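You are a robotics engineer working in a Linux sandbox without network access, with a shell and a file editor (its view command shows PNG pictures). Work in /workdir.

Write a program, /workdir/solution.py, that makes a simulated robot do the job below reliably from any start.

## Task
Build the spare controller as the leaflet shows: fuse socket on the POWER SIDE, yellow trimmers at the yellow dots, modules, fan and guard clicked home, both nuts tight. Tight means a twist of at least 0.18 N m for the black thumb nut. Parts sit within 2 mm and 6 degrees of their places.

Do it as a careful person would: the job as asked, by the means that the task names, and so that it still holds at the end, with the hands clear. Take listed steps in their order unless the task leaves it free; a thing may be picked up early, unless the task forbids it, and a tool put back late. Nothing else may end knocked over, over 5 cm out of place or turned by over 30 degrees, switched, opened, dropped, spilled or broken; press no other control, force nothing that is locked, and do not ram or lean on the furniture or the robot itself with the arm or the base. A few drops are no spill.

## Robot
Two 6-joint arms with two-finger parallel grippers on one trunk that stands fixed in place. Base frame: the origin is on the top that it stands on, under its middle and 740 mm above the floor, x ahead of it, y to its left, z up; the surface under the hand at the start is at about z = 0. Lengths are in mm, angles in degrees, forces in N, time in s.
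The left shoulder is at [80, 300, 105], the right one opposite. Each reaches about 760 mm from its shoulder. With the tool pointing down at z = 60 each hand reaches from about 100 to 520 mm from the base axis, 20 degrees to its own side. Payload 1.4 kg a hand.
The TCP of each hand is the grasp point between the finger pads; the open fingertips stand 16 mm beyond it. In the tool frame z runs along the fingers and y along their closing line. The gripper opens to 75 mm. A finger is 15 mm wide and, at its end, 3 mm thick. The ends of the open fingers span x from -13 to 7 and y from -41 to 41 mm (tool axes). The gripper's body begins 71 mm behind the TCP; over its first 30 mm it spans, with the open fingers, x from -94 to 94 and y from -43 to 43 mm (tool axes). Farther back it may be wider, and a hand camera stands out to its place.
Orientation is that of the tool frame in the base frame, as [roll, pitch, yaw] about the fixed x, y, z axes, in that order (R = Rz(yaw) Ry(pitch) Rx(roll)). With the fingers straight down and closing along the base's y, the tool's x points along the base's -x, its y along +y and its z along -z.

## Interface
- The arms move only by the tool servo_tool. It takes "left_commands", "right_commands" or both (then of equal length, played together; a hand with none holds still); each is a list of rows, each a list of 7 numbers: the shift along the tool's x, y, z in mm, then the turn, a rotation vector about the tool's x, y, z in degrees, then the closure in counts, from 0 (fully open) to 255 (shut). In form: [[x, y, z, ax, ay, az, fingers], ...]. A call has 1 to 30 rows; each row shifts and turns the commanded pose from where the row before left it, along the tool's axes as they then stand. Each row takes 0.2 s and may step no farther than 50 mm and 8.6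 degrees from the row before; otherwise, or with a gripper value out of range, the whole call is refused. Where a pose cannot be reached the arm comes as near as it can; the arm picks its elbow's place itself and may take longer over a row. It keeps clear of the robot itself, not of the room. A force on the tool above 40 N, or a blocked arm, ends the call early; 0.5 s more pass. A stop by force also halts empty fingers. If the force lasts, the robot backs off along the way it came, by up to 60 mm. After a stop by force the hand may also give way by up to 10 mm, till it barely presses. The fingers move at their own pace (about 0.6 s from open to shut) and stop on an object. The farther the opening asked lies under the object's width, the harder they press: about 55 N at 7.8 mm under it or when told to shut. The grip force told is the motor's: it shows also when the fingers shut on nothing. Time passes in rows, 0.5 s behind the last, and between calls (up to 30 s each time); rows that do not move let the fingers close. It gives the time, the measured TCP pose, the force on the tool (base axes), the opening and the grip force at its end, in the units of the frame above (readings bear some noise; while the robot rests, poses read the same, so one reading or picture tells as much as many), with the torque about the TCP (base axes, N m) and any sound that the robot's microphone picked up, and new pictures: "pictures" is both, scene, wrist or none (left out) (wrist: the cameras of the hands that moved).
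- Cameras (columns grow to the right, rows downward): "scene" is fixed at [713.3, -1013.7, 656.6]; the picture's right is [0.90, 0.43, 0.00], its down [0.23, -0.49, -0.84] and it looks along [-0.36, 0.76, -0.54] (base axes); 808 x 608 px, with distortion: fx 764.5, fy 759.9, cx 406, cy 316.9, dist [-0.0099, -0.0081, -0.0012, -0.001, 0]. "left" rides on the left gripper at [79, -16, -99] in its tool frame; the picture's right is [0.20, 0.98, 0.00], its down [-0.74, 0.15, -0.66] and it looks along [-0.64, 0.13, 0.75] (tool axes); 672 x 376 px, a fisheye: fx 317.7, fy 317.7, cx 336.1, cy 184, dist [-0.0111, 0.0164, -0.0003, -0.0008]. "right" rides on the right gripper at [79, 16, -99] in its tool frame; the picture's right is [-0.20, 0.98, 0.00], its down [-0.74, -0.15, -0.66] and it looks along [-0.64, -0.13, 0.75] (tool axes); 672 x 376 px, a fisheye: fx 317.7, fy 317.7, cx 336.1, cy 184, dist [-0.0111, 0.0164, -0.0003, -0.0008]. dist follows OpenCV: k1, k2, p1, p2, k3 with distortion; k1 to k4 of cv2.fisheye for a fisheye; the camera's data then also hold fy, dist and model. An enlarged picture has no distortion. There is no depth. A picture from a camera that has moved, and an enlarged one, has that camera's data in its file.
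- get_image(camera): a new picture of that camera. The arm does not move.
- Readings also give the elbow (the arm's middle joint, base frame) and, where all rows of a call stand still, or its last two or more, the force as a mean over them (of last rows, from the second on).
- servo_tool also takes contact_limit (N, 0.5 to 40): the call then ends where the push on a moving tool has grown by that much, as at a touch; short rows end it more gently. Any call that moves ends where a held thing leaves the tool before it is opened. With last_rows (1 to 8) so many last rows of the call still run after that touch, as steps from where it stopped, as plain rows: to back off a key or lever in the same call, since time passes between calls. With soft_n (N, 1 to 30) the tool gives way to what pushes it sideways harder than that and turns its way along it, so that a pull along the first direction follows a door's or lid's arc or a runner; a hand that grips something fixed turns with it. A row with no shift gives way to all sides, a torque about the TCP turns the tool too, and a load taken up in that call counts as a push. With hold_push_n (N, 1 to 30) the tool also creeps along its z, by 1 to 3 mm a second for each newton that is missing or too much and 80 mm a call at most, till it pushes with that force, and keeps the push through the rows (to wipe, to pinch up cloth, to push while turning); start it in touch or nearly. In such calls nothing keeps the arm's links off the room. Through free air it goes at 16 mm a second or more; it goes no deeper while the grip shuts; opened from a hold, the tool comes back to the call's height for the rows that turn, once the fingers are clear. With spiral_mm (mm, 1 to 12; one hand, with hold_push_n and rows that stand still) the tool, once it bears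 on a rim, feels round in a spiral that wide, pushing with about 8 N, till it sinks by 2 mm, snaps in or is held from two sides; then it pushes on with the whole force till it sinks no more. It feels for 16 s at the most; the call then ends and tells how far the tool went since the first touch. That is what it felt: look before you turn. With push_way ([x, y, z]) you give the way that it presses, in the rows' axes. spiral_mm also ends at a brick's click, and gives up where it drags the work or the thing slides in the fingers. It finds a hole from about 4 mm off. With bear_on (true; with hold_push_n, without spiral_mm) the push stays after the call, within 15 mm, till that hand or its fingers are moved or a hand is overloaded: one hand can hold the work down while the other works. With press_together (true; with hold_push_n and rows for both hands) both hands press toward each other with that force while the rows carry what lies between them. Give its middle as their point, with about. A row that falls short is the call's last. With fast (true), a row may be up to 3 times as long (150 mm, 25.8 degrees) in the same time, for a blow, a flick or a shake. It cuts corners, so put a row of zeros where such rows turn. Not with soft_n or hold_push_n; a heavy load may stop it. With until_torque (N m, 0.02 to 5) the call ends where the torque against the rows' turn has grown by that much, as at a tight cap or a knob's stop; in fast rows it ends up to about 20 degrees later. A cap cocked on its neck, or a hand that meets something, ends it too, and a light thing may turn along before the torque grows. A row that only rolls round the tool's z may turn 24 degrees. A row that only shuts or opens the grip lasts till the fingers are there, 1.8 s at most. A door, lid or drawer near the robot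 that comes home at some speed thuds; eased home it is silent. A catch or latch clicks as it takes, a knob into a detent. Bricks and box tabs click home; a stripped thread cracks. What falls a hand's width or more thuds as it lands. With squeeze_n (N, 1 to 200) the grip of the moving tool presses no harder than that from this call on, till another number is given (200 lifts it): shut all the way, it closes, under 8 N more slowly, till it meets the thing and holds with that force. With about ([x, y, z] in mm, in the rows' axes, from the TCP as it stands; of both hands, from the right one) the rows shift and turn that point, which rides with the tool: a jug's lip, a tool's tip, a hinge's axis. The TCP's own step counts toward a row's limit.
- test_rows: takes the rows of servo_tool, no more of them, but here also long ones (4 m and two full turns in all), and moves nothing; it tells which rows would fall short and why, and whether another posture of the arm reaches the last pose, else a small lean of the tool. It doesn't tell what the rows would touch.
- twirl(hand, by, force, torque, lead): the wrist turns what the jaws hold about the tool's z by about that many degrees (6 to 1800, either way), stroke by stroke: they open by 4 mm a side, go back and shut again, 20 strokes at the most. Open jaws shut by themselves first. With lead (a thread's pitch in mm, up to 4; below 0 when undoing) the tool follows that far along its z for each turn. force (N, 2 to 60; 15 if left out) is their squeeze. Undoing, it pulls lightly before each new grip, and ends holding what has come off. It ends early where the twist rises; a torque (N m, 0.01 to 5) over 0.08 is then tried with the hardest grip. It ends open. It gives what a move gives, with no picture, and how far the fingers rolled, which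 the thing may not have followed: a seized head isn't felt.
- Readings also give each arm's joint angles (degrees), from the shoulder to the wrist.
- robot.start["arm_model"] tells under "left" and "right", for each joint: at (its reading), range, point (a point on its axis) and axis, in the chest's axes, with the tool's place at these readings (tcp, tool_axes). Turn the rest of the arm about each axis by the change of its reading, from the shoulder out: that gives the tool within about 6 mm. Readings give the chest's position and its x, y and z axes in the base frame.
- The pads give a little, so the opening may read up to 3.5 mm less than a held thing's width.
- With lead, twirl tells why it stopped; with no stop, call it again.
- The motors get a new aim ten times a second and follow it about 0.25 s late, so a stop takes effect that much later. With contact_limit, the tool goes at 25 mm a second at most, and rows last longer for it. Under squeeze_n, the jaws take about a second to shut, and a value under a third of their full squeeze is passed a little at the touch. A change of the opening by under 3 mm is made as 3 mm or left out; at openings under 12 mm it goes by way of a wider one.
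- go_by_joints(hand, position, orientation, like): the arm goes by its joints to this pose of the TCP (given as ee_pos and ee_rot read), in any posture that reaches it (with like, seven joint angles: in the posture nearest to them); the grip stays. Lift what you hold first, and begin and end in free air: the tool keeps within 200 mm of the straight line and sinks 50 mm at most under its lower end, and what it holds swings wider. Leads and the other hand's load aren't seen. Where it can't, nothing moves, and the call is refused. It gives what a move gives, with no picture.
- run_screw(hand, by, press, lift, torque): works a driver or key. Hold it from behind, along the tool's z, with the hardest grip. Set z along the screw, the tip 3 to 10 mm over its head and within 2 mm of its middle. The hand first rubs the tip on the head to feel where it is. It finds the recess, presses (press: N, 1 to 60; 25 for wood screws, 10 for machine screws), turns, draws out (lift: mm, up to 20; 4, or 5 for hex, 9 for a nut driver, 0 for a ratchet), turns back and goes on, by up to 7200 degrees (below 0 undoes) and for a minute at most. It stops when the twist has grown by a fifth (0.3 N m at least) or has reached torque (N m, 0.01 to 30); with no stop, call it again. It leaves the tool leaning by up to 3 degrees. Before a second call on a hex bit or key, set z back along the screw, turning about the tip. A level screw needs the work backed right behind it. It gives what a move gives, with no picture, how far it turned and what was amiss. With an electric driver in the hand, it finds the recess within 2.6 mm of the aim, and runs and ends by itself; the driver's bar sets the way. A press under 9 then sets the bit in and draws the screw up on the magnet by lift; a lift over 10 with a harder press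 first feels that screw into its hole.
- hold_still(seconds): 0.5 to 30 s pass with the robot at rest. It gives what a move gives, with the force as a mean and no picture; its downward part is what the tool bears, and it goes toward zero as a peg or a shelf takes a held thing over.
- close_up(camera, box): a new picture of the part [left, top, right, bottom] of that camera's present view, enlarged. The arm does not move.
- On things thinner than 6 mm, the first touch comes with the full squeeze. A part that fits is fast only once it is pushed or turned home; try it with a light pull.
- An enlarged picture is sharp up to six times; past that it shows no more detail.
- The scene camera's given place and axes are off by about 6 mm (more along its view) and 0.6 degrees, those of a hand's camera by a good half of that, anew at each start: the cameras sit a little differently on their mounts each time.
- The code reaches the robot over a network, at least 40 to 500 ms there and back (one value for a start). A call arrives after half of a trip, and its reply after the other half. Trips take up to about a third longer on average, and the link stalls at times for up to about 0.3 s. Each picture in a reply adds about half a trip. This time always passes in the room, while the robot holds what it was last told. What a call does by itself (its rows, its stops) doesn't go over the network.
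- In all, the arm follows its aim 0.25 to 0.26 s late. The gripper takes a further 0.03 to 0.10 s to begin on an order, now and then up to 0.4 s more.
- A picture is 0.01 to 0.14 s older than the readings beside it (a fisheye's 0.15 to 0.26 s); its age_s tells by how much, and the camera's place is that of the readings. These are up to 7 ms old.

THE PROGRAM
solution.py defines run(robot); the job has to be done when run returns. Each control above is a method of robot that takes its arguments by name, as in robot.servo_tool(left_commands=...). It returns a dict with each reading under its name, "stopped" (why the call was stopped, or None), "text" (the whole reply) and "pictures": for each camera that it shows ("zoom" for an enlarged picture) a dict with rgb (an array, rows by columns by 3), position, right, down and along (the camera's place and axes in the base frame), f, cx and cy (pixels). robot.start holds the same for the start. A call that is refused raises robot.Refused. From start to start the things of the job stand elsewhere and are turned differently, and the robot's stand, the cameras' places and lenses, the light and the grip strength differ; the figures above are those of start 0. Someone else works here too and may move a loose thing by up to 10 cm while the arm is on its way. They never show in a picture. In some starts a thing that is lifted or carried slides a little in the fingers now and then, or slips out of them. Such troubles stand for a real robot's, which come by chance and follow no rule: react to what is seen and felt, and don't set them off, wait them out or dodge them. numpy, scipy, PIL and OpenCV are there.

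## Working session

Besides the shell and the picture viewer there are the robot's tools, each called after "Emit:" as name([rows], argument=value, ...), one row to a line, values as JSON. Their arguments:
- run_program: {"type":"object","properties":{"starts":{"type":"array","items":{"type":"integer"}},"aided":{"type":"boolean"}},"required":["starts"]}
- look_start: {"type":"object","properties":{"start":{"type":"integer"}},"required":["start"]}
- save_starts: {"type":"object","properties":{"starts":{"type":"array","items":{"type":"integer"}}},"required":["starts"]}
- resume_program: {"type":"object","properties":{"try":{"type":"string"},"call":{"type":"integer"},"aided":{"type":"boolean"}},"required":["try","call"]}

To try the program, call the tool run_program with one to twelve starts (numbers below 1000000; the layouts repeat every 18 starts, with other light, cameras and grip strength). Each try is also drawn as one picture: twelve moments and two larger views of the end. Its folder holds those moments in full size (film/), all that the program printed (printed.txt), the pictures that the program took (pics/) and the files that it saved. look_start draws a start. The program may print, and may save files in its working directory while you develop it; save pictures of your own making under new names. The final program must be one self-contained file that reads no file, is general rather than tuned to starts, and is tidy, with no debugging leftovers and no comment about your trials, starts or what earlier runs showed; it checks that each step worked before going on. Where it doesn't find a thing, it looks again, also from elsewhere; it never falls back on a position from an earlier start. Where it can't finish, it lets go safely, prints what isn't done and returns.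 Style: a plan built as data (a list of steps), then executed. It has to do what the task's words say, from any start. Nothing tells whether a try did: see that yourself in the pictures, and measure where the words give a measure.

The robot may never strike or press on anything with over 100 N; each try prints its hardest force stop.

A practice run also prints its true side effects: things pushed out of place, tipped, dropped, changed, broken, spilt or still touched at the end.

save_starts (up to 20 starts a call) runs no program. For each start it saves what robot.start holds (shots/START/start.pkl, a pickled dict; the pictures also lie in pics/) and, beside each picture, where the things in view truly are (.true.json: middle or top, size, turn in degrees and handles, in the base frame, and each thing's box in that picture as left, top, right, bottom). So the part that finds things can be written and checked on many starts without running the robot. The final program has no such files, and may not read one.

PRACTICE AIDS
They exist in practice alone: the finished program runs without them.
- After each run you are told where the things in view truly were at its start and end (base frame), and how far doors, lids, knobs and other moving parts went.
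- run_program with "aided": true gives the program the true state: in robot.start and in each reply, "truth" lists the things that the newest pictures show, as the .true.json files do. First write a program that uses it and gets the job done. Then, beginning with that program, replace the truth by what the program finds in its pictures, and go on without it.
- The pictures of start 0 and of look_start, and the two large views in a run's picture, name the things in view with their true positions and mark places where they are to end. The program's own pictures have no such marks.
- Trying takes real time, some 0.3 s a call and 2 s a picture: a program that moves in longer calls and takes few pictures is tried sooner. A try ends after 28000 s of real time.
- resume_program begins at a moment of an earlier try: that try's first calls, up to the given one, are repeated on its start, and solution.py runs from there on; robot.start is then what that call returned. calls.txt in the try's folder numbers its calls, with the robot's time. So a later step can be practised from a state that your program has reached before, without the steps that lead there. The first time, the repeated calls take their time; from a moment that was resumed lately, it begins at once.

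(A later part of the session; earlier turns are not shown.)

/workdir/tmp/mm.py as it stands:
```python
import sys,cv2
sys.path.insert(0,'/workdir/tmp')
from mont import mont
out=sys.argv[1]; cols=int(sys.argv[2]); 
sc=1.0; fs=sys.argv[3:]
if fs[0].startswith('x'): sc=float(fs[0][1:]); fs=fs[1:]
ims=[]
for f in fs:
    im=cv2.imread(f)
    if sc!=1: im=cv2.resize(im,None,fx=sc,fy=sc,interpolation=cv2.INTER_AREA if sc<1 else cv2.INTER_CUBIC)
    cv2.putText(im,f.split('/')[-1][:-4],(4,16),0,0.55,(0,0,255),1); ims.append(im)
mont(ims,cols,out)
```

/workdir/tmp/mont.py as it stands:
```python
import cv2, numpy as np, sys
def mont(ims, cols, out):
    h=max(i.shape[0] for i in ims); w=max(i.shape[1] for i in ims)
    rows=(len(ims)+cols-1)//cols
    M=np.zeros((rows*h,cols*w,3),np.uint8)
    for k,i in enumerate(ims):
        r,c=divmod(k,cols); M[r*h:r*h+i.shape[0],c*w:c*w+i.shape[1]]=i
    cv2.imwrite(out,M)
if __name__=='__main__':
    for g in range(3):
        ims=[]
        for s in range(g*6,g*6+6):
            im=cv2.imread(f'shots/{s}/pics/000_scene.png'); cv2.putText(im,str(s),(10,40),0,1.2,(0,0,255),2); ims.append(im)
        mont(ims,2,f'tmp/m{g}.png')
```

```bash
cd /workdir/runs; awk '$1>=698 && $1<=825' 054_start142/log.txt | grep -v -E ' lag |spot |  >' | cut -c1-190 | head -90; echo; grep -l "drag " */log.txt | tr '\n' ' '; echo; grep -h -E "^[0-9 .]*drag " */log.txt | awk '{print $3,$4}' | sort | uniq -c
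```

```text
698 CHECKPOINT fan done  [wall 2513 cpu 442 mem 332] t=1533
701 survey  [ 763.  -268.2    4.9]
701 choose  [-1.    5.21  0.  ]
701 drag guard right  [ -97.4   10.1    0.    55.5  762.9 -268.3    4.9]
704 sight guard 0.86x0.97/1.00 [ 1.87 -0.79  4.08 -0.37 -0.62 -0.5 ]
707 touched  [  4.    0.2  -1.5   0.1  -1.2   0.    0.1   0.8   1.6   2.4  61.4  58.    4.7 -14.9 -88.6]
708 dragged  [-95.6   8.9 -11.   -0.1  -0.3   0.1 -97.4  10.1   0.    3.6  -0.7  -0.5]
712 survey  [ 665.5 -258.3    4.9]
715 survey  [ 665.5 -258.3    4.9]
718 survey  [ 753.5 -270.5    4.8]
718 choose  [-1.    4.92  1.  ]
718 drag guard right  [ -90.     1.1    0.    47.5  753.3 -270.     4.9]
721 sight guard 0.89x1.00/0.95 [ 0.28 -0.47  3.67 -0.32 -0.53 -0.28]
724 touched  [  3.7   0.8  -1.2   0.1  -1.4   0.1  -3.    0.2   1.1   7.4  63.5  51.1  16.2   5.6 -96.4]
725 dragged  [-86.    1.1 -10.7   0.3  -0.8  -0.1 -90.    1.1   0.    2.4   0.   -0.7]
729 survey  [ 663.3 -268.9    4.9]
732 survey  [ 663.3 -268.9    4.9]
735 survey  [ 744.4 -271.     4.8]
735 choose  [-1.    4.74  2.  ]
735 drag guard right  [ -81.    -0.1    0.    43.7  743.4 -269.9    4.9]
738 sight guard 0.89x0.98/0.94 [ 1.29  0.13  3.4  -0.4  -0.48 -0.32]
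741 touched  [  3.8   1.   -1.1   0.2  -1.8   0.1  -2.8   0.    2.3   6.3  61.7  51.9  20.5   0.5 -99.8]
742 dragged  [-78.7  -0.6 -10.4   0.1  -0.5  -0.1 -81.   -0.1   0.    2.8  -0.1  -0.4]
746 survey  [ 662.4 -270.     4.9]
749 survey  [ 662.4 -270.     4.9]
752 survey  [ 738.6 -270.6    4.8]
752 choose  [-1.    4.72  3.  ]
752 drag guard right  [ -72.1   20.4    0.    43.   738.1 -270.2    4.9]
755 sight guard 0.88x0.99/0.93 [ 0.83 -1.44  3.27 -0.27 -0.49 -0.37]
758 touched  [   4.7    0.6   -0.4    0.1   -1.8   -0.     0.9    0.5    1.2    7.4   61.5   52.5   21.     5.7 -102. ]
759 dragged  [-69.1  18.9  -9.7   0.1  -0.7   0.  -72.1  20.4   0.    3.8   0.8  -0.2]
763 survey  [ 666.  -249.8    4.9]
766 survey  [ 666.  -249.8    4.9]
769 survey  [ 677.2 -300.2    4.8]
769 route guard right  [   2.4    8.    56.    42.1  677.1 -298.8    4.9]
772 sight guard 0.55x0.92/1.00 [10.71 -1.02 -4.88 -0.47 -0.32 -0.14]
777 at grip  [-0.6 -0.8 -5.5  0.   0.1 -0.  42.5 -0.7]
779 shut  [54.9 56.  -3.4 -0.2 -5.5 -0.2  1.1 -0.2]
781 hold guard 0.57x0.99/1.00 [ 5.6  0.1 -3.3  0.1 11.9  0.2 54.9]
781 set down  [ 362.5 -308.5    0.5    1.    54.1    3.5    5.     1. ]
784 hold guard 0.68x0.83/1.00 [ 3.9 -0.4 -7.5 -0.8  0.9 -0.3 54.9]
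785 touch  [ 8.   -0.7   0.48 -0.08 -0.1   0.3   0.28  0.3  -0.2   0.5 ]
791 survey  [ 361.8 -308.2    5.5]
791 route guard right  [   1.     8.    56.     0.   363.8 -308.8    4.8]
794 sight guard 0.71x0.93/1.00 [-0.05 -0.69 -7.29 -0.16  0.26  0.16]
799 at grip  [-0.06  0.48 -5.34  0.04  0.24 -0.04  0.22 -0.  ]
801 shut  [54.9 56.   0.2  0.2 -5.3  0.2  0.3 -0.1]
803 hold guard 0.68x0.88/0.97 [-0.1  0.2  0.6  0.2  0.   0.3 54.9]
803 CHECKPOINT guard held  [wall 2873 cpu 516 mem 332] t=1770
806 hold guard 0.65x0.84/0.97 [-0.2 -0.5 -0.2 -0.2  0.  -0.1 54.9]
807 sight hood 0.97x0.96/0.36 [-0.7  -1.    0.63  0.12  0.33  0.65]
807 line up  [ 2.8  2.8 24.2 -0.2 -0.6 -0.2]
809 hold guard 0.73x0.79/0.97 [ 0.4  0.1  0.1  0.1  0.1 -0.  54.9]
810 sight hood 0.97x0.96/0.35 [-0.35 -1.7   0.27  0.1   0.31  0.58]
810 line up  [ 0.43  1.83 12.85  0.01 -0.23  0.12]
812 before  [ 0.04 -0.32  8.55  0.01 -0.03 -0.08]
813 enter  [ 0.34 -0.1  -0.15  0.01  0.07  0.02  1.9   1.    0.6 ]
814 pushed  [ 1.46  0.49 -1.6  -0.18 -1.54 -0.06 18.    1.8  -0.9  14.9 ]
815 pushed  [ 1.7  0.4 -1.8 -0.5 -2.7 -0.1 24.   0.7 -0.9 21.9]
818 CHECKPOINT guard offered  [wall 2965 cpu 530 mem 332] t=1815
819 sight guard 0.72x0.84/1.00 [-0.44  0.25 -1.12 -1.92  2.06  0.17]
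820 sight hood 0.98x0.97/0.34 [-1.13 -0.2   0.41  0.1   0.35  0.75]
820 CHECK guard  [ 0.73 -0.29 -0.84 -0.13 -0.15 -0.25]
823 sight hood 0.99x0.97/0.34 [-1.22 -0.33  0.61  0.13  0.4   0.73]

034_start8/log.txt 040_start26/log.txt 040_start36/log.txt 041_start19/log.txt 041_start20/log.txt 041_start21/log.txt 041_start23/log.txt 041_start25/log.txt 042_start31/log.txt 042_start32/log.txt 043_start33/log.txt 043_start34/log.txt 043_start35/log.txt 043_start39/log.txt 043_start41/log.txt 043_start44/log.txt 044_start54/log.txt 044_start55/log.txt 044_start59/log.txt 044_start61/log.txt 044_start67/log.txt 044_start68/log.txt 044_start70/log.txt 045_start74/log.txt 045_start80/log.txt 045_start81/log.txt 045_start84/log.txt 045_start87/log.txt 046_start91/log.txt 046_start93/log.txt 046_start95/log.txt 046_start96/log.txt 046_start97/log.txt 046_start98/log.txt 050_start118/log.txt 050_start120/log.txt 050_start121/log.txt 050_start122/log.txt 050_start123/log.txt 050_start124/log.txt 050_start125/log.txt 050_start129/log.txt 050_start144/log.txt 051_start130/log.txt 051_start131/log.txt 051_start133/log.txt 051_start134/log.txt 051_start135/log.txt 051_start139/log.txt 054_start140/log.txt 054_start141/log.txt 054_start142/log.txt 054_start143/log.txt 054_start145/log.txt 054_start146/log.txt 054_start147/log.txt 054_start149/log.txt 
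      6 board left
      1 board right
      4 driver left
     19 driver right
      1 fan right
      1 fuse left
      1 fuse right
     74 guard right
      3 nut right
     27 radio right
     10 terminal block
```

```bash
cd /workdir/runs; head -3 054_start142/log.txt; for f in 04[5-9]*/log.txt 05*/log.txt; do n=$(grep -c ' drag ' $f); if [ $n -gt 0 ]; then echo "== $f"; grep -E ' drag |dragged|touched' $f | cut -c1-170; fi; done | head -120
```

```text
14 spot hood 0.95x0.83/1.00 [256.5 122.2  24.7  10.2]
14 spot base 0.94x0.96/1.00 [ 380.1 -168.2   34.1   11.7]
16 lag  [-0.02 -0.    0.4   0.16 -0.6  -0.09]
== 045_start74/log.txt
356 drag driver right  [   6.6   17.3    0.    27.3  652.3 -352.6    8. ]
== 045_start80/log.txt
559 drag radio right  [ -97.7   48.2    0.    44.2  727.1 -407.     8. ]
565 touched  [  5.   -1.8  -5.4  -0.6  -1.8  -0.1  -0.8  -0.1   1.3 -14.6  64.3  46.3  22.6  -6.7  85.4]
566 dragged  [-97.5  49.6 -12.2  -0.1   0.    0.  -97.7  48.2   0.    2.6  -1.   -0.3]
576 drag radio right  [ -98.2   70.5    0.    49.2  719.8 -401.4    8.1]
582 touched  [  5.   -1.6  -4.7  -0.4  -1.9  -0.1   3.1  -1.1   2.3 -10.3  58.7  55.6  14.    8.9  60.6]
583 dragged  [-93.4  69.   -7.   -0.   -1.3  -0.3 -98.2  70.5   0.    1.9  -0.5  -0.7]
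995 drag guard right  [ -78.6  -38.8    0.    46.9  726.9 -201.9    5. ]
1001 touched  [  4.2  -0.3  -1.8   0.1  -1.4  -0.2  -0.7   0.3   1.2   0.7  64.5  48.2  20.7 -15.9  85.4]
1002 dragged  [-76.1 -37.5 -10.4  -0.   -0.8  -0.1 -78.6 -38.8   0.    4.   -0.2  -0.4]
1012 drag guard right  [ -96.5  -41.2    0.    46.   719.6 -208.7    5. ]
1018 touched  [ 5.8  1.6 -2.4  0.2 -1.9  0.  -1.   0.   1.2  2.7 61.9 49.4 20.9 -6.8 64.4]
1019 dragged  [-93.7 -40.7 -11.4   0.2  -0.3  -0.2 -96.5 -41.2   0.    2.1   0.8   0. ]
1029 drag guard right  [ -74.9  -22.5    0.    50.1  718.7 -208.1    4.9]
1035 touched  [ 4.6  0.5 -1.6  0.1 -1.8  0.1  0.6  0.5  1.1  1.7 56.8 63.   8.5 -9.5 68.5]
1036 dragged  [-71.6 -22.7 -10.2   0.1  -0.7   0.2 -74.9 -22.5   0.    3.    1.1  -1.2]
1046 drag guard right  [ -64.7  -36.8    0.    45.9  711.6 -208.2    5. ]
1052 touched  [  7.2   3.1  -2.5   1.1  -2.6   0.5   1.    0.2   2.8  -0.5  65.9  42.9  25.1 -19.2  62. ]
1053 dragged  [-62.6 -35.4 -11.2   0.2  -0.9   0.  -64.7 -36.8   0.    3.    0.6   0.9]
== 045_start81/log.txt
81 drag board right  [ 17.1 108.6   0.    0.  145.8 -34.2  21.8]
87 touched  [ -0.6  -1.  -12.4  -0.4   0.4   0.    0.4  -0.1   0.4  67.1  12.2 112.1  54.8  -2.5  20.7]
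88 dragged  [ 17.4 107.8 -12.4   0.2  -0.   -0.1  17.1 108.6   0.   -1.   -1.9   0.6]
512 drag radio right  [ -43.2   80.8    0.     3.1  559.1 -278.7   13. ]
== 045_start84/log.txt
50 drag driver left  [-30.2  29.3   0.    0.  337.5 283.3  11. ]
56 touched  [  3.1   0.8   3.   -0.5  -0.9   0.   -1.6   2.7  14.7   6.3   3.9 121.6  52.8   1.6 -92.4]
57 dragged  [-15.3  30.3  -4.6  -0.2  -4.1   0.5 -30.2  29.3   0.   -0.6  -0.1   1.4]
== 045_start87/log.txt
399 drag radio right  [ -40.2   -1.1    0.    40.   684.1 -517.8    8. ]
405 touched  [   1.7    0.8   -7.2   -0.2   -1.     0.3   -2.     1.2    1.7  -14.    60.7   50.3   28.4    3.6 -100.6]
406 dragged  [-38.2  -0.3 -12.4  -0.3  -0.4  -0.  -40.2  -1.1   0.    2.8   0.2  -0.2]
== 046_start91/log.txt
771 drag guard right  [ -69.     3.5    0.    51.4  758.9 -272.2    4.9]
777 touched  [  4.4   0.4  -0.4   0.1  -1.9  -0.1   3.1   0.    1.6   8.6  64.5  51.6  11.3  10.2 -92. ]
778 dragged  [-66.7   3.1 -10.    0.2  -0.9   0.1 -69.    3.5   0.    4.4   0.5  -1. ]
788 drag guard right  [ -56.2  -17.7    0.    43.2  746.2 -268.3    4.9]
794 touched  [  4.2   0.1  -0.3   0.2  -1.8   0.2   0.4   0.5   1.7  -1.9  63.6  48.2  23.2  -4.2 105.1]
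795 dragged  [-47.7 -17.3  -0.7   0.5  -2.3   0.1 -56.2 -17.7   0.    3.    0.1   1.2]
805 drag guard right  [ -44.4  -15.9    0.    42.9  732.9 -274.8    4.8]
811 touched  [  3.4   0.9   0.6   0.1  -1.4  -0.1   1.6  -0.5   1.5   9.6  64.2  45.7  27.5  13.9 -93. ]
812 dragged  [-37.4 -15.1   0.4   0.1  -2.5   0.1 -44.4 -15.9   0.    3.5   2.    0.1]
== 046_start93/log.txt
35 drag terminal block left  [  5.7  15.    0.    0.3 333.3 383.   15.1]
41 touched  [ -0.4  -2.2 -13.3  -0.8  -0.   -0.    0.   -0.5   3.3  12.5  13.  111.5  54.5   1.2  24.6]
42 dragged  [  4.59  14.24 -14.16  -0.11   0.62   0.23   5.73  15.05   0.    -2.4   -0.3    0.6 ]
== 046_start95/log.txt
35 drag board left  [-82.3 -94.3   0.    3.  260.1 393.7  15.2]
41 touched  [  0.3   1.   -0.1   0.3  -0.1   0.2   1.1   2.2  13.6  27.7   4.2 120.4  58.5  -0.  -12. ]
42 dragged  [-49.3 -72.8   0.6   5.9  -8.6   0.2 -82.3 -94.3   0.    2.2   6.   17.1]
== 046_start96/log.txt
606 drag fuse left  [ 53.3 -16.3   0.   16.5 101.5 427.8   4.8]
612 touched  [  0.2   0.9   1.3   0.    0.1  -0.    2.    2.   13.2  67.9  -0.2 133.   62.6   0.1  14.6]
== 046_start97/log.txt
624 drag guard right  [ -74.4  -76.7    0.    39.4  718.5 -404.1    4.9]
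630 touched  [  4.4  -0.3  -0.6  -0.3  -1.7  -0.    0.6  -0.6   2.   -1.8  65.   43.1  32.2  13.2 -96.6]
631 dragged  [-65.3 -74.1  -0.2  -0.6  -2.8   0.4 -74.4 -76.7   0.    3.1  -0.5  -0.5]
== 046_start98/log.txt
432 drag radio right  [ -58.5  -29.7    0.    43.8  728.7 -399.     8. ]
438 touched  [  1.4  -0.3  -9.3  -0.1  -0.5  -0.    2.4  -1.    0.5 -12.8  64.5  46.5  24.4  -5.1  94.8]
439 dragged  [-58.7 -28.7 -15.8   0.4   0.3   0.1 -58.5 -29.7   0.    2.7  -0.4   0.6]
763 drag guard right  [ -75.3  -12.1    0.    47.1  727.  -192.4    4.9]
769 touched  [  2.8   0.   -1.8   0.1  -1.3  -0.    0.7  -0.3   1.7   2.1  63.4  50.   19.4 -13.3  82.3]
770 dragged  [-73.2 -10.7 -10.5   0.4  -0.4  -0.2 -75.3 -12.1   0.    3.3   0.9  -0.3]
780 drag guard right  [ -69.1  -19.2    0.    48.6  722.6 -194.2    4.9]
786 touched  [ 3.9  0.2 -1.9  0.1 -1.6 -0.1 -1.6 -0.7  2.2  3.3 58.  61.5 10.6 -7.7 82.3]
787 dragged  [-65.6 -17.8 -10.    0.3  -0.9   0.  -69.1 -19.2   0.    3.8   0.2   0.2]
797 drag guard right  [ -66.   -20.6    0.    49.1  717.4 -195.6    4.8]
803 touched  [  5.    0.   -1.2   0.1  -1.9   0.1   2.1   0.1   2.2   0.8  64.4  47.3  19.8 -18.7  62.3]
804 dragged  [-63.7 -18.2 -10.1   0.3  -0.9   0.1 -66.  -20.6   0.    3.3   0.1   0.1]
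817 drag guard right  [ -78.9  -22.6    0.    48.1  718.5 -194.3    5. ]
823 touched  [ 8.9  0.6 -2.4  0.4 -2.8  0.2  1.8  0.4  1.9  3.7 62.7 47.3 19.6 -9.1 44.6]
824 dragged  [-76.4 -22.9 -11.    0.3  -0.8  -0.1 -78.9 -22.6   0.    5.1  -0.5  -0.8]
834 drag guard right  [ -87.8  -12.1    0.    53.6  715.  -194.2    4.8]
840 touched  [  4.   -0.4  -1.9   0.2  -1.5   0.    0.9   0.8   1.4   0.7  57.4  66.6   2.5 -17.8  76.9]
841 dragged  [-84.8 -11.2 -10.4   0.2  -0.5  -0.  -87.8 -12.1   0.    1.9   0.6   0. ]
== 050_start118/log.txt
468 drag driver left  [ -9.7  53.3   0.    0.  358.6 475.5  13.1]
== 050_start120/log.txt
465 drag terminal block left  [  4.  -14.6   0.    0.  270.9 -40.1   6.5]
471 touched  [ -0.3  -0.9   0.   -0.6  -0.2   0.2  -1.    0.3   8.3 -63.1  27.9  90.2  60.9   2.8  90.5]
472 dragged  [  0.09  -3.02  -0.22   1.77   0.85   0.56   4.01 -14.62   0.    -2.7    3.7    6.9 ]
== 050_start121/log.txt
368 drag radio right  [ -43.9  -31.1    0.    42.3  723.7 -382.4    8. ]
374 touched  [ 4.1 -0.5 -2.7 -0.2 -1.4  0.1  1.   0.   1.1 -9.1 62.  46.9 27.1  4.4 83.8]
375 dragged  [-43.9 -29.7 -14.9   0.2   0.1   0.2 -43.9 -31.1   0.    4.3  -0.3  -0.2]
== 050_start122/log.txt
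272 drag driver right  [ -49.6   14.     0.    38.   709.4 -362.4    8. ]
278 touched  [   4.6    0.2   -3.1   -0.1   -1.8    0.     0.5    0.2    2.1   -2.    59.6   51.8   29.    -0.4 -103.7]
279 dragged  [-40.7  13.5   0.1  -0.2  -2.8   0.3 -49.6  14.    0.    3.2   0.2   0.8]
819 drag guard right  [ -69.5   55.4    0.    46.4  740.9 -442.3    4.8]
825 touched  [   3.7   -0.8   -0.7   -0.3   -1.5   -0.1   -0.1   -1.3    2.5   -7.4   63.6   51.    17.5    3.8 -106.2]
826 dragged  [-66.8  53.5 -11.1  -0.   -0.8  -0.1 -69.5  55.4   0.    2.4  -0.6   0. ]
836 drag guard right  [ -55.    42.1    0.    46.9  734.4 -437.3    4.9]
842 touched  [   3.7   -0.6   -1.    -0.    -1.3    0.2   -2.    -0.1    1.4   -4.8   64.6   49.7   18.8   13.  -102.5]
843 dragged  [-52.6  38.8 -10.6  -0.2  -0.8  -0.2 -55.   42.1   0.    2.8  -0.7  -1.1]
853 drag guard right  [ -50.3   37.9    0.    41.5  729.8 -435.     4.8]
859 touched  [   4.1   -1.2   -0.9   -0.2   -1.8   -0.2    1.1    0.     1.5   -9.8   62.1   49.4   25.6   -7.  -108.4]
860 dragged  [-43.4  32.1  -1.1  -0.7  -2.4   0.1 -50.3  37.9   0.    4.5  -1.9   1.6]
== 050_start123/log.txt
391 drag radio right  [ -42.6  -18.6    0.    40.8  682.6 -519.7    8. ]
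397 touched  [  4.6  -2.1   0.   -0.5  -1.6   0.    0.6   0.1   1.7 -22.6  59.1  52.   26.    0.7  93. ]
398 dragged  [-41.7 -17.9 -14.7  -0.1   0.2   0.1 -42.6 -18.6   0.    3.4  -1.    0.1]
408 drag radio right  [ -15.6   10.     0.    40.1  679.6 -518.2    8.2]
414 touched  [  4.6  -2.3  -2.3  -0.7  -1.7  -0.    0.2  -0.5   2.3 -23.1  58.   55.1  24.9   0.6 102.4]
415 dragged  [-10.02   5.94  -1.84  -0.84  -2.16  -0.09 -15.6   10.02   0.     3.4   -2.7    0.9 ]
761 drag guard right  [   4.6   16.9    0.    32.4  672.3 -407.7    4.9]
767 touched  [  5.2   0.3  -0.9   0.   -1.7   0.2   0.9   0.3   2.4 -16.1  57.7  51.1  37.9  -8.2  86. ]
768 dragged  [11.27  8.4  -1.09 -0.46 -2.31 -0.68  4.58 16.87  0.    1.3  -1.4   3.4 ]
== 050_start124/log.txt
697 drag guard right  [ -99.9    6.7    0.    48.9  762.7 -276.     4.9]
703 touched  [   4.2   -0.    -1.6   -0.2   -1.7    0.1    0.2   -0.1    0.8    2.7   63.4   51.3   15.7  -11.4 -102.6]
704 dragged  [-98.2   6.2 -11.    0.1  -0.4   0.3 -99.9   6.7   0.    5.    1.2  -0.8]
714 drag guard right  [ -87.1    0.     0.    45.1  753.2 -274.8    4.8]
720 touched  [  6.    0.5  -0.6   0.1  -2.1  -0.    3.8   0.3   2.5   5.3  65.   45.8  21.9  -1.4 -95.2]
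721 dragged  [-84.3   0.2 -10.5   0.3  -0.7   0.3 -87.1   0.    0.    3.7  -0.5  -1.2]
731 drag guard right  [ -92.2    5.7    0.    46.5  745.6 -275.3    4.8]
737 touched  [ 4.   0.2 -1.4  0.1 -1.8  0.   0.4  0.7  2.  -1.6 60.7 56.2 14.5 -0.7 99.6]
```

```bash
cd /workdir/runs; awk '$1>=825 && $1<=900' 054_start142/log.txt | grep -v -E ' lag |  >' | cut -c1-150 | head -44; ls 054_start142/v | grep -E "^07(55|69|72|91|94)"; cat ../src/e_arm.py | sed -n 1,110p
```

```text
827 poked  [ 0.05  0.52 -2.43  1.22 -1.84 -0.02 18.    0.7  -1.9  15.3 ]
828 poked  [-0.   0.  -3.1  2.1 -2.8 -0.1 24.   1.2 -3.  22.9]
829 poked  [-1.9 -0.2 -7.8  2.5 -3.2 -0.1 30.  -1.  -4.9 27.5]
830 rammed  [-9.2 -0.6 -1.3  4.4 -2.6 -0.2 30.  -0.2 -0.5  7.1]
833 sight guard 0.69x0.89/0.94 [ 0.15 -0.2  -0.04 -0.07  0.01 -0.14]
834 sight hood 0.98x0.97/0.37 [-0.69 -0.11  0.43  0.15  0.2   0.76]
834 CHECK guard  [ 0.42 -0.27 -0.77 -0.09  0.05 -0.4 ]
837 sight hood 0.98x0.97/0.34 [-1.29 -0.63  0.48  0.14  0.34  0.7 ]
841 poked  [-0.37  0.65 -2.19  1.63 -1.75 -0.1  18.    0.4  -1.3  15.7 ]
842 poked  [-0.6  0.6 -3.   2.5 -2.8 -0.2 24.   0.  -3.3 22.7]
843 poked  [-2.5  0.  -7.4  2.9 -3.  -0.2 30.  -0.8 -3.6 27.6]
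844 rammed  [-9.3 -0.4 -1.2  5.4 -2.5 -0.5 30.  -1.3 -1.4  4.6]
847 sight guard 0.70x0.89/0.93 [-0.74 -0.09  0.02  0.01 -0.04  0.02]
848 sight hood 0.96x0.98/0.37 [-1.02 -0.02  0.42  0.15  0.17  0.78]
848 CHECK guard  [ 0.02 -0.18 -0.88 -0.09  0.04 -0.4 ]
851 sight hood 0.99x0.98/0.34 [-1.43 -0.61  0.62  0.15  0.37  0.69]
855 poked  [ 0.72  0.13 -2.34  1.37 -1.68  0.02 18.    1.1  -1.3  16.1 ]
856 poked  [ 0.4  0.1 -3.3  2.2 -2.8  0.  24.  -0.7 -2.8 22. ]
857 poked  [-1.1 -0.5 -7.   2.8 -2.9  0.  30.  -0.5 -4.5 27.7]
858 rammed  [-7.6  0.3 -1.4  5.5 -2.5 -0.2 30.  -1.4 -0.9  3.4]
860 TROUBLE guard  the guard does not click home @ persist>fit>click
867 spot nut 0.85x0.86/1.00 [ 504.2 -136.2    7.4    0.3]
867 survey  [ 386.8 -177.1   68.8]
867 route guard right  [   1.6    4.    56.     4.4  385.4 -177.8   56.5]
870 sight guard 0.70x0.43/0.12 [ 0.39  1.89  0.66 -0.76 -0.39  0.19]
873 at grip  [ 1.35 -0.28  0.87  0.1   0.13 -0.08  3.52 -0.05]
875 shut  [56.1 56.  -1.   0.7  1.   0.3 -0.  -0.1]
877 hold guard 0.79x0.71/0.97 [ -0.6  -0.5 -11.6   2.   -0.1   1.   56.1]
877 set down  [ 329.8 -280.5    0.     0.     3.4    7.8   20.     1. ]
878 TROUBLE guard  the right arm was stopped: stopped in row 14 (right hand): the force on the tool passed its limit at 40 N (the readings are from af
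881 set down  [ 329.8 -280.5    0.     0.     3.4    7.8   20.     1. ]
884 hold guard 0.66x0.69/0.98 [-3.7  0.1 -0.5 -3.   7.6 -0.8 56.6]
885 touch  [ 8.  10.3  5.7 64.7  9.4  1.1  1.7  0.4  0.2  1. ]
891 survey  [ 340.  -274.9   69.3]
891 route guard right  [   2.1    8.    56.    11.9  335.8 -273.6   67.7]
894 sight guard 0.76x0.92/1.00 [-0.4  -0.19  0.81  0.02  0.98  0.08]
897 at grip  [-0.56  0.14 -0.01  0.02 -0.19  0.09 11.31  0.01]
898 shut  [55.2 56.  -1.   0.1  0.5  0.1 -0.1  0.1]
900 hold guard 0.64x0.86/0.96 [-0.4 -0.2  0.1 -0.   0.2 -0.  55.2]
900 CHECKPOINT guard held  [wall 3385 cpu 604 mem 358] t=2004
0755.pkl
0755_sight_guard.jpg
0769.pkl
0769_survey.jpg
0772.pkl
0772_sight_guard.jpg
0791.pkl
0791_survey.jpg
0794.pkl
0794_sight_guard.jpg


# ---------------------------------------------------------------- arms

# Joints: turn, shoulder, elbow, wrist pitch, wrist side, roll; the axis of each and the link before it.
AXES = (2, 1, 1, 1, 0, 2)
LINKS = ((0, 0, 0), (20, 0, 105), (0, 0, 264), (-60, 0, 245), (0, 0, 74), (0, 0, 0))
TOOL = pose((44, 0, 166.3))
# The left arm's ranges. Turned farther inward it would meet the pole; stretched farther, it sways.
LOWEST, HIGHEST = np.array([-91, -86, 36, -86, -86, -117.0]), np.array([140, 116, 172, 87, 86, 117.0])
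ENDS = np.array([180, 180, 180, 87, 87, 118])
SAG = np.array([0, 0.15, 0.08, 0, 0, 0])
FRICTION = np.array([0.17, 0.65, 0.38, 0.22, 0.27, 0.25])
FULL_OPENING = 75.0
FOLDED, PARKED = np.array([0, -20, 60, 85, 0, 0.0]), np.array([135, 0, 55, 85, 0, 0.0])
FINGER_TIP = np.array([0.55, 0, 16])
# Sections of a finger: z, then its span in x and, from the opening outward, in y.
FINGER = ((16, -4.7, 5.8, 0.06, 2.8), (-11, -31.8, 6.1, 0.6, 7.4), (-26, -50, 6.6, 1.6, 13.2),
          (-46, -93, 7.2, 2.9, 23), (-66, -93, 8, 3, 31))
# Balls that fill the left hand: middle and radius.
HAND_BALLS = np.array([(10, 34, 0, 0), (10, -34, 0, 0), (-13, 25, -65, 26), (-13, -25, -65, 26), (-80, 26, -70, 23),
                       (-80, -26, -70, 23), (-33, 0, -106, 45), (70, -17, -119, 20)])


def turning(axis, angles):
    """A stack of turns about one of the three axes."""
    frames = np.tile(np.eye(4), np.shape(angles) + (1, 1))
    i, j = (axis + 1) % 3, (axis + 2) % 3
    frames[..., i, i] = frames[..., j, j] = np.cos(np.radians(angles))
    frames[..., j, i] = np.sin(np.radians(angles))
    frames[..., i, j] = -frames[..., j, i]
    return frames


def fingers(opening):
    solids = []
    for side in both(1):
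        rings = [box((x0, x1), sorted((side * (opening / 2 + y0), side * (opening / 2 + y1))), (z, z), "black").top
                 for z, x0, x1, y0, y1 in FINGER]
        solids += [Solid(foot, top, "black") for top, foot in zip(rings, rings[1:])]
    return solids


def hand_body(side):
    """Plate, motor and camera, in the tool frame."""
    camera = box(span(11.5), span(15, -16 * side), span(11.5), "other")
    return [box((-94, 8), span(43), (-85, -58), "other"), box((-92, -72), span(15), (-102, -80), "other"),
            rod(-44, 0, 33, (-200, -80), "other", 8), box((-15, 85), span(12, -8 * side), (-118, -103), "other"),
            shifted(pose((89, 0, -101), (0, 45, 0)), camera)]


ARM_LINKS = [Shape(solids) for solids in (
    [rod(0, 0, 48, (0, 140), "other", 8)], [box(span(40), span(42), (-40, 300), "other")],
    [box((-92, 40), span(44), (-40, 70), "other"), box((-92, -28), span(34), (0, 280), "other")],
    [box((-48, 40), span(44), (-40, 110), "other")], [box(span(42), span(38), (-36, 60), "other")])]
STAND = Shape([
    rod(0, 0, 54, (0, 45), "other"), rod(0, 0, 42, (0, 140), "other", 8),
    shifted(pose((0, 0, 90), (0, -18, 0)), rod(0, 0, 28, (0, 480), "other", 8)),
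    rod(-143, 0, 26, (530, 645), "other", 8), rod(-140, 0, 62, (640, 720), "other", 8),
    *[box(span(37, 60), span(101, y), (0, 3), "other") for y in both(300)]])


class Trouble(Exception):
    """An action did not go as planned."""


class Link:
    """Passes calls on to the robot, and notes whether it hears a part click home."""

    def __init__(self, robot):
        self.robot, self.start, self.clicked = robot, robot.start, False

    def __getattr__(self, control):
        def call(**arguments):
            try:
                reply = getattr(self.robot, control)(**arguments)
            except self.robot.Refused as refusal:
                raise Trouble(f"{control} was refused: {refusal}") from refusal
            self.clicked |= bool(re.search("heard:.*(snap|click)", reply["text"]))
            return reply
        return call


class Arm:
    """One arm. Its joints and poses are the true ones, as far as its trim is known."""

    def __init__(self, robot, name):
        self.robot, self.name, self.side = robot, name, 1 if name == "left" else -1
        self.foot = np.array([60.0, 300.0 * self.side, 0.0])
        self.reply, self.lens = robot.start, robot.start["pictures"][name]
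        self.trim = np.zeros(6)
        self.mount = self.given_mount = inv(self.read_pose) @ camera_pose(self.lens)
        self.grey = grey_tone(self.lens["rgb"])
        self.parked = PARKED * (self.side, 1, 1, 1, 1, 1)
        self.command, self.closure, self.calibrated = None, 0, False
        self.held, self.hold = None, None       # the thing in the hand, and its pose in the tool frame

    def frames(self, joints):
        """The frames of the six links and the tool, for joints or a stack of them."""
        frames = [pose(self.foot)]
        for axis, link, angles in zip(AXES, LINKS, np.moveaxis(joints, -1, 0)):
            frames.append(frames[-1] @ pose(link) @ turning(axis, angles))
        return frames[1:] + [frames[-1] @ TOOL]

    def tool_at(self, joints):
        return self.frames(joints)[-1]

    def solve(self, tools):
        """The joints for a tool pose or a stack of them; not numbers where the arm is too short."""
        wrist = (tools @ inv(TOOL))[..., :3, 3] - self.foot - 105 * UP
```

```bash
cd /workdir/runs/054_start142; python ../../tmp/mm.py /workdir/tmp/m.png 3 v/0755_sight_guard.jpg v/0772_sight_guard.jpg v/0794_sight_guard.jpg; ls pics | grep -E "^(0?755|0?794|0?772|0?791)"; cat ../../dev/lib.py | head -120
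```

```text
"""loads the source pieces into one namespace"""
import glob,os,re,time
T0=time.time()
def source(upto='z'):
    return ''.join(open(f).read() for f in sorted(glob.glob('/workdir/src/*.py')) if os.path.basename(f)[0]<=upto)
COUNT=[0]; LAST=[0]; LOG=[]
def DEV(tag,view=None,fits=(),data=None,quiet=False):
    if quiet is None: LAST[0]=data; return
    if tag=='set down': data=np.r_[data,LAST[0]]
    txt=tag+' '+' '.join(f'{f.edges:.2f}x{f.paints:.2f}/{f.shown:.2f}' for s,f in fits if f.spread is not None or len(fits)==1)
    n=COUNT[0]
    if view is not None and not quiet and os.path.basename(os.getcwd())!='workdir':
        os.makedirs('v',exist_ok=True)
        cv2.imwrite(f'v/{n:04d}_{tag.replace(" ","_")}.jpg',draw(view,[(s,f.pose,c) for (s,f),c in zip(fits,[(0,255,255),(0,0,255)]+[(0,255,255)]*20)],1,f'{n} '+txt),[1,88])
        pickle.dump(dict(n=n,tag=tag,lens=view.lens,camera=view.camera,grey=view.grey,fits=[(NAMEOF.get(id(s)),f.pose) for s,f in fits],blockers=[(NAMEOF.get(id(s),s.solids),p) for s,p in view.blockers if s is not BACKDROP and s is not STAND and s not in ARM_LINKS],jpg=cv2.imencode('.jpg',np.uint8((view.rgb>>6).clip(0,255)),[1,96])[1]),open(f'v/{n:04d}.pkl','wb'))
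    line=f'{n} {txt} '+(f'[wall {time.time()-T0:.0f} cpu {time.process_time():.0f} mem {__import__("resource").getrusage(0).ru_maxrss>>10}] ' if tag.startswith('CHECKP') else '')+('' if data is None else data if isinstance(data,str) else np.array2string(np.asarray(data,float),precision=1 if np.abs(data).max()>20 else 2,separator=' '))
    if os.path.basename(os.getcwd())!='workdir': open('log.txt','a').write(line+'\n')
    elif not quiet: print(line)
exec(compile(source(os.environ.get('UPTO','z')),'solution_src','exec'))
import pickle,sys,time,json
np.set_printoptions(precision=2,suppress=True,linewidth=200)
def draw(v,items,sc=1.0,txt=''):
    im=cv2.resize(np.uint8((v.rgb[...,::-1]>>6).clip(0,255)),None,fx=sc,fy=sc,interpolation=cv2.INTER_AREA if sc<1 else cv2.INTER_CUBIC)
    for shape,T,col in items:
        e,s,a,p,_=v.outline(shape,T,2500)
        if len(e)==0: continue
        px=(v.project(carry(T,shape.edge_points(e,s,carry(inv(T),v.eye))))+.5)*sc-.5
        for u,w in np.round(px).astype(int):
            if 0<=w<im.shape[0] and 0<=u<im.shape[1]: im[w,u]=col
    for k,t in enumerate(txt.split('\n')): cv2.putText(im,t,(3,13+14*k),0,.45,(255,255,255),1)
    return im
def mont(ims, cols, out='/workdir/tmp/a.png'):
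    h=max(i.shape[0] for i in ims); w=max(i.shape[1] for i in ims)
    M=np.zeros(((len(ims)+cols-1)//cols*h,cols*w,3),np.uint8)
    for k,i in enumerate(ims):
        r,c=divmod(k,cols); M[r*h:r*h+i.shape[0],c*w:c*w+i.shape[1]]=i
    cv2.imwrite(out,M)
def readT(r,h):
    T=pose(r[h+'_ee_pos']); T[:3,:3]=Rotation.from_euler('xyz',r[h+'_ee_rot'],degrees=True).as_matrix(); return T
def whites(start):
    d=pickle.load(open(f'/workdir/shots/{start}/start.pkl','rb'))
    return {c:grey_tone(p['rgb']) for c,p in d['pictures'].items()}
def truth(start):
    seen={}
    for c in ['scene','left','right']:
        for t in json.load(open(f'/workdir/shots/{start%18}/pics/000_{c}.true.json'))['things']: seen[(t['name'],tuple(t['centre']))]=t
    return list(seen.values())

NAMEOF={id(k.shape):n for n,k in KINDS.items()}
def load_view(run,n):
    d=pickle.load(open(f'{run}/v/{n:04d}.pkl','rb')); K=d['lens']
    v=View(dict(rgb=cv2.imdecode(d['jpg'],1),f=K[0,0],cx=K[0,2]+.5,cy=K[1,2]+.5),d['camera'],d['grey'])
    v.blockers=[(KINDS[s].shape if isinstance(s,str) else Shape(s),p) for s,p in d['blockers']]
    return v,d['fits']
class Counted:
    """counts the calls, and logs what was heard"""
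    def __init__(s,robot): s.robot=robot; s.start=robot.start; s.Refused=robot.Refused
    def __getattr__(s,name):
        f=getattr(s.robot,name)
        def call(**k):
            r=f(**k); COUNT[0]+=1
            open('replies.txt','a').write(f'--- {COUNT[0]} {name} { {a:(b if not a.endswith("commands") else len(b)) for a,b in k.items()} }\n{r["text"]}\n')
            if name not in('close_up','get_image'):
                x=[l for l in r['text'].split('\n') if not re.match(r'(time_s|(left|right)_[a-z_ ]+:|chest|(left|right) joints allow|stops so far)',l) and l.strip()]
                if x or r['stopped']: DEV('   >',data=name+' '+' | '.join(x)[:330]+(f" STOPPED {r['stopped']}"[:150] if r['stopped'] else ''))
            return r
        return call
def trouble_text(e):
    import traceback
    if isinstance(e,Trouble): return str(e)[:200]+' @ '+'>'.join(f.name for f in traceback.extract_tb(e.__traceback__))
    return 'EXC '+''.join(traceback.format_exception(e))[-1500:]
def checkpoint(job,tag):
    for a in job.arms: a.reply={k:v for k,v in a.reply.items() if k!='pictures'}
    b=job.bench; seen,bare=b.seen,b.bare; b.seen,b.bare=np.packbits(seen),np.packbits(bare)
    j=job.journey
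    if not any(a.held for a in job.arms): job.journey=None
    job.was_clicked=job.robot.clicked
    class P(pickle.Pickler):
        def persistent_id(s,o): return o.name if isinstance(o,Kind) else 'LINK' if isinstance(o,Link) else None
    import gzip
    os.makedirs('c',exist_ok=True)
    with gzip.open(f'c/{COUNT[0]}.pkl','wb',1) as f: P(f).dump(job)
    b.seen,b.bare=seen,bare; job.journey=j
    DEV('CHECKPOINT '+tag,data=f"t={max(a.reply['time_s'] for a in job.arms):.0f}")
def restore(run,n,robot=None):
    import gzip
    link=Link(Counted(robot)) if robot else None
    class U(pickle.Unpickler):
        def persistent_load(s,p): return link if p=='LINK' else KINDS[p]
    f=f'/workdir/runs/{run}/c/{n}.pkl'
    job=U(gzip.open(f,'rb') if open(f,'rb').read(2)==b'\x1f\x8b' else open(f,'rb')).load(); b=job.bench; COUNT[0]=n
    b.seen,b.bare=[np.unpackbits(x).reshape(MAP_SIZE[::-1])>0 for x in(b.seen,b.bare)]; job.robot=link
    for a in job.arms: a.robot=link
    if link: link.clicked=getattr(job,'was_clicked',False)
    for k,v in dict(troubles=0,drags=0,journey=None,offered=None).items():
        if not hasattr(job,k): setattr(job,k,v)
    if not hasattr(job,'scene'): job.scene=pickle.load(open('/workdir/shots/11/start.pkl','rb'))['pictures']['scene']
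    return job
def steps_left(job):
    done={n:sum(t.seated for t in job.bench.all(n)) for n in KINDS}; out=[]
    for st in PLAN:
        if done[st.part]: done[st.part]-=1
        else: out.append(st)
    return out
def go_on(job,upto=None):
    for st in steps_left(job)[:upto]:
        if not job.persist(st.title,job.fit,st): print('FAILED',st.title); return False
    return True
```

View /workdir/tmp/m.png

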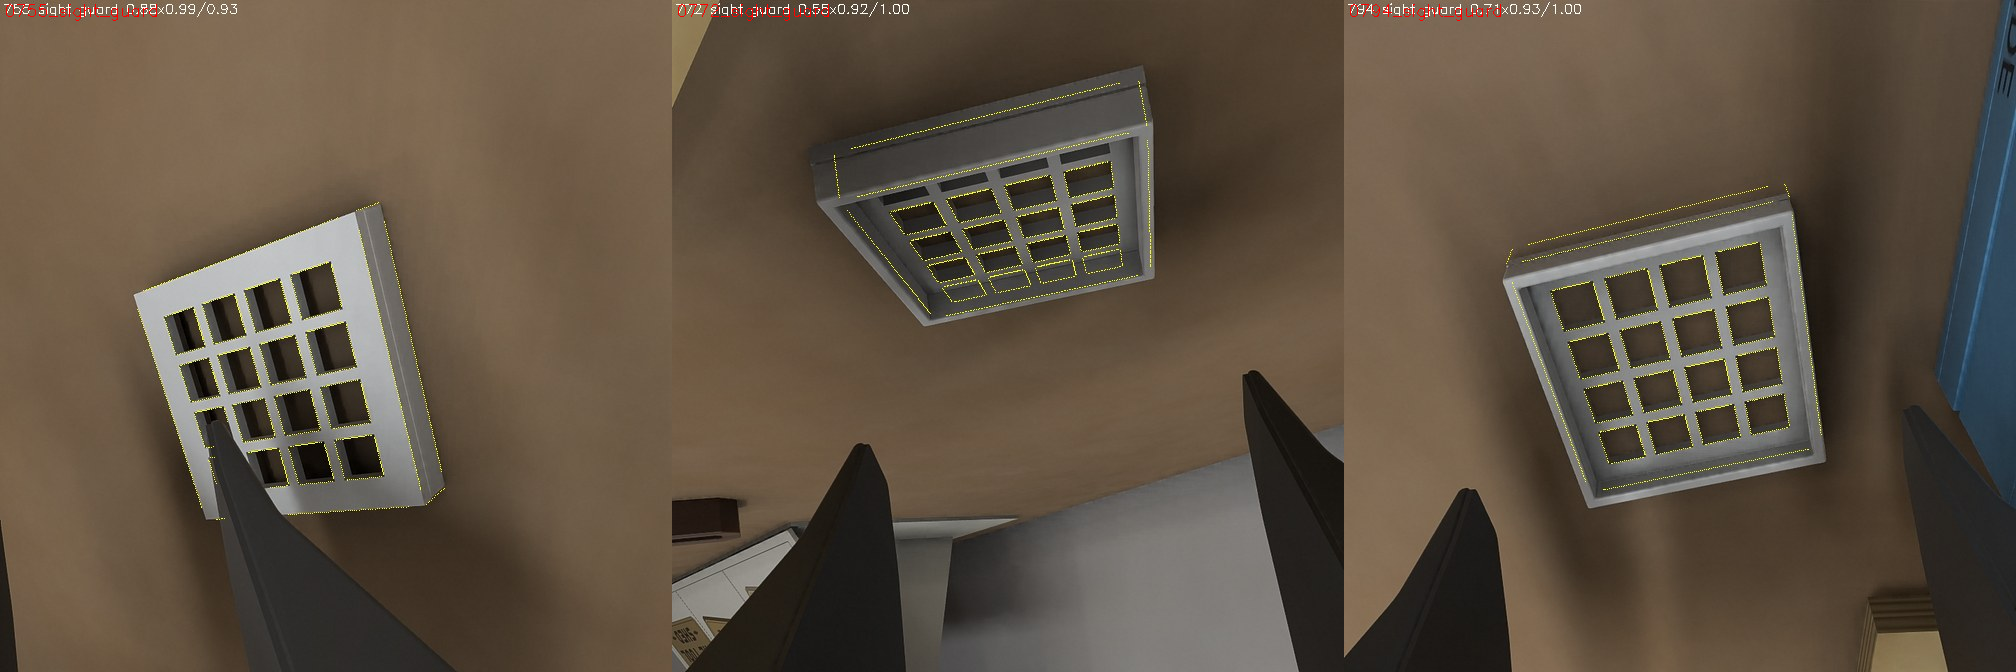

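```bash
cd /workdir; sed -n 1,148p src/b_shape.py
```

```text
# ---------------------------------------------------------------- shapes

# Each paint's hue and its spread, and the ranges of its saturation and of its brightness over the bench's.
PAINTS = {
    "bench": (-50, 2, 0.22, 0.42, -0.8, 0.1),
    "wood": (-68, 2, 0.22, 0.5, 0.33, 1.2),
    "paper": (-60, 10, 0.03, 0.17, -0.1, 1.5),
    "black": (-40, 15, -0.12, 0.14, -3.0, -0.3),
    "metal": (-40, 10, -0.1, 0.12, -0.6, 1.5),
    "white": (-40, 10, -0.05, 0.08, 0.0, 1.5),
    "blue": (154, 4, 0.3, 0.7, -0.7, 0.7),
    "board": (212, 3, 0.25, 1.2, -1.2, 0.4),
    "green": (226, 9, 0.45, 1.4, -1.2, 0.5),
    "red": (-8, 4, 0.3, 1.6, -1.2, 1.0),
    "purple": (53, 7, 0.28, 1.1, -1.4, 0.6),
    "navy": (123, 6, 0.3, 1.1, -1.2, 0.6),
    "yellow": (-79, 3, 0.55, 1.5, -0.8, 0.7),
    "any": (0, 1e3, -9, 9, -9, 9),
    "other": (0, 1e3, -9, 9, -9, 9),
}
PAINT = {name: number for number, name in enumerate(PAINTS)}
ANY = PAINT["any"]
CAMERA_HOUSING = 25     # what is nearer to an eye than this is part of its camera, and hides nothing


@dataclass
class Solid:
    """A convex body between two outlines, each counter-clockwise as seen from the top."""
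    foot: np.ndarray
    top: np.ndarray
    paint: str
    rounding: float = 0.0


def prism(outline, z, paint, rounding=0.0):
    foot, top = (np.c_[outline, np.full(len(outline), height)] for height in z)
    return Solid(foot, top, paint, rounding)


def span(half, middle=0.0):
    return middle - half, middle + half


def box(x, y, z, paint, rounding=0.0):
    return prism([(x[0], y[0]), (x[1], y[0]), (x[1], y[1]), (x[0], y[1])], z, paint, rounding)


def rod(x, y, radius, z, paint, sides=12, start=0.0):
    angles = np.radians(start + np.arange(sides) * 360 / sides)
    return prism(np.c_[x + radius * np.cos(angles), y + radius * np.sin(angles)], z, paint)


def dot(x, y, radius, z, paint, sides=12):
    """A round mark or hole in a face at height z."""
    return rod(x, y, radius, (z - 0.05, z + 0.02), paint, sides)


def walls(x, y, thick, z, paint):
    return [box(x, (y[0], y[0] + thick), z, paint), box(x, (y[1] - thick, y[1]), z, paint),
            box((x[0], x[0] + thick), y, z, paint), box((x[1] - thick, x[1]), y, z, paint)]


def shifted(frame, solid):
    return Solid(carry(frame, solid.foot), carry(frame, solid.top), solid.paint)


class Shape:
    """Painted convex solids, with their faces as planes and their edges as segments."""

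    def __init__(self, solids):
        self.solids = solids
        normals, points, paints, first, edges, sides, rounding = [], [], [], [], [], [], []
        for solid in solids:
            count, start = len(solid.foot), len(normals)
            first.append(start)
            for i in range(count):
                j = (i + 1) % count
                normals.append(np.cross(solid.top[j] - solid.foot[i], solid.top[i] - solid.foot[j]))
                points.append((solid.top[i] + solid.top[j] + solid.foot[i] + solid.foot[j]) / 4)
                edges += [(solid.foot[i], solid.foot[j]), (solid.top[i], solid.top[j]),
                          (solid.foot[j], solid.top[j])]
                sides += [(start + i, start + count), (start + i, start + count + 1),
                          (start + i, start + j)]
            for ring, sign in ((solid.foot, -1), (solid.top, 1)):
                normals.append(sign * np.cross(ring, np.roll(ring, -1, 0)).sum(0))
                points.append(ring.mean(0))
            paints += [PAINT[solid.paint]] * (count + 2)
            rounding += [solid.rounding] * 3 * count
        self.normals = np.array(normals) / norm(normals, axis=1)[:, None]
        self.levels = (self.normals * points).sum(1)
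        self.paints, self.first = np.array(paints), np.array(first + [len(normals)])
        self.edges, self.sides, self.rounding = np.array(edges), np.array(sides), np.array(rounding)
        corners = [np.r_[solid.foot, solid.top] for solid in solids]
        self.bounds = np.array([(points.min(0), points.max(0)) for points in corners])
        self.corners = np.concatenate(corners)
        self.middle = (self.corners.min(0) + self.corners.max(0)) / 2
        self.radius = norm(self.corners - self.middle, axis=1).max()

    def cast(self, eye, rays):
        """For unit rays from the eye: how far each goes, and the face that it meets (or -1)."""
        depth, face = np.full(len(rays), np.inf), np.full(len(rays), -1)
        middles = self.bounds.mean(1) - eye
        reach = (middles ** 2).sum(1) - (np.ptp(self.bounds, axis=1) ** 2).sum(1) / 4
        near = (middles @ rays.T) ** 2 >= reach[:, None]
        gaps = self.levels - self.normals @ eye
        for start, end, aimed in zip(self.first, self.first[1:], near):
            aimed = np.flatnonzero(aimed)
            slope = rays[aimed] @ self.normals[start:end].T + 1e-12
            cut = gaps[start:end] / slope
            entries = np.where(slope < 0, cut, -np.inf)
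            entry = entries.max(1)
            hit = (entry < np.where(slope > 0, cut, np.inf).min(1)) & (entry > CAMERA_HOUSING)
            hit &= entry < depth[aimed]
            depth[aimed[hit]], face[aimed[hit]] = entry[hit], start + entries[hit].argmax(1)
        return depth, face

    def skin(self, pitch):
        """Points no farther apart than the pitch all over the faces, and the normal at each."""
        points, faces = [], []
        for solid, first in zip(self.solids, self.first):
            count = len(solid.foot)
            for i in range(count):
                j = (i + 1) % count
                patches = [(i, solid.foot[i], solid.foot[j], solid.top[i], solid.top[j])]
                if i < count // 2 - 1:
                    patches += [(count + k, ring[i], ring[j], ring[-1 - i], ring[-1 - j])
                                for k, ring in enumerate((solid.foot, solid.top))]
                for face, a, b, c, d in patches:
                    u, v = (np.linspace(0, 1, int(np.ceil(norm(sides, axis=1).max() / pitch)) + 1)[:, None]
                            for sides in ([b - a, d - c], [c - a, d - b]))
                    near, far = a + u * (b - a), c + u * (d - c)
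                    points += list((near + v[:, None] * (far - near)).reshape(-1, 3))
                    faces += [first + face] * len(u) * len(v)
        return np.array(points), self.normals[faces]

    def edge_points(self, edge, share, eye):
        """Points along edges, where their rounding shows them to the eye."""
        start, end = self.edges[edge, 0], self.edges[edge, 1]
        points = start + (end - start) * share[:, None]
        normals = self.normals[self.sides[edge]]
        outward = normals.sum(1)
        across = np.cross(end - start, points - eye)
        across *= np.sign((across * outward).sum(1))[:, None]
        facing = (normals * (eye - points)[:, None]).sum(2) > 0
        shown = np.where(facing.all(1)[:, None], outward, across)
        shown /= norm(shown, axis=1)[:, None] + 1e-9
        return points + self.rounding[edge, None] * (shown - outward)
```

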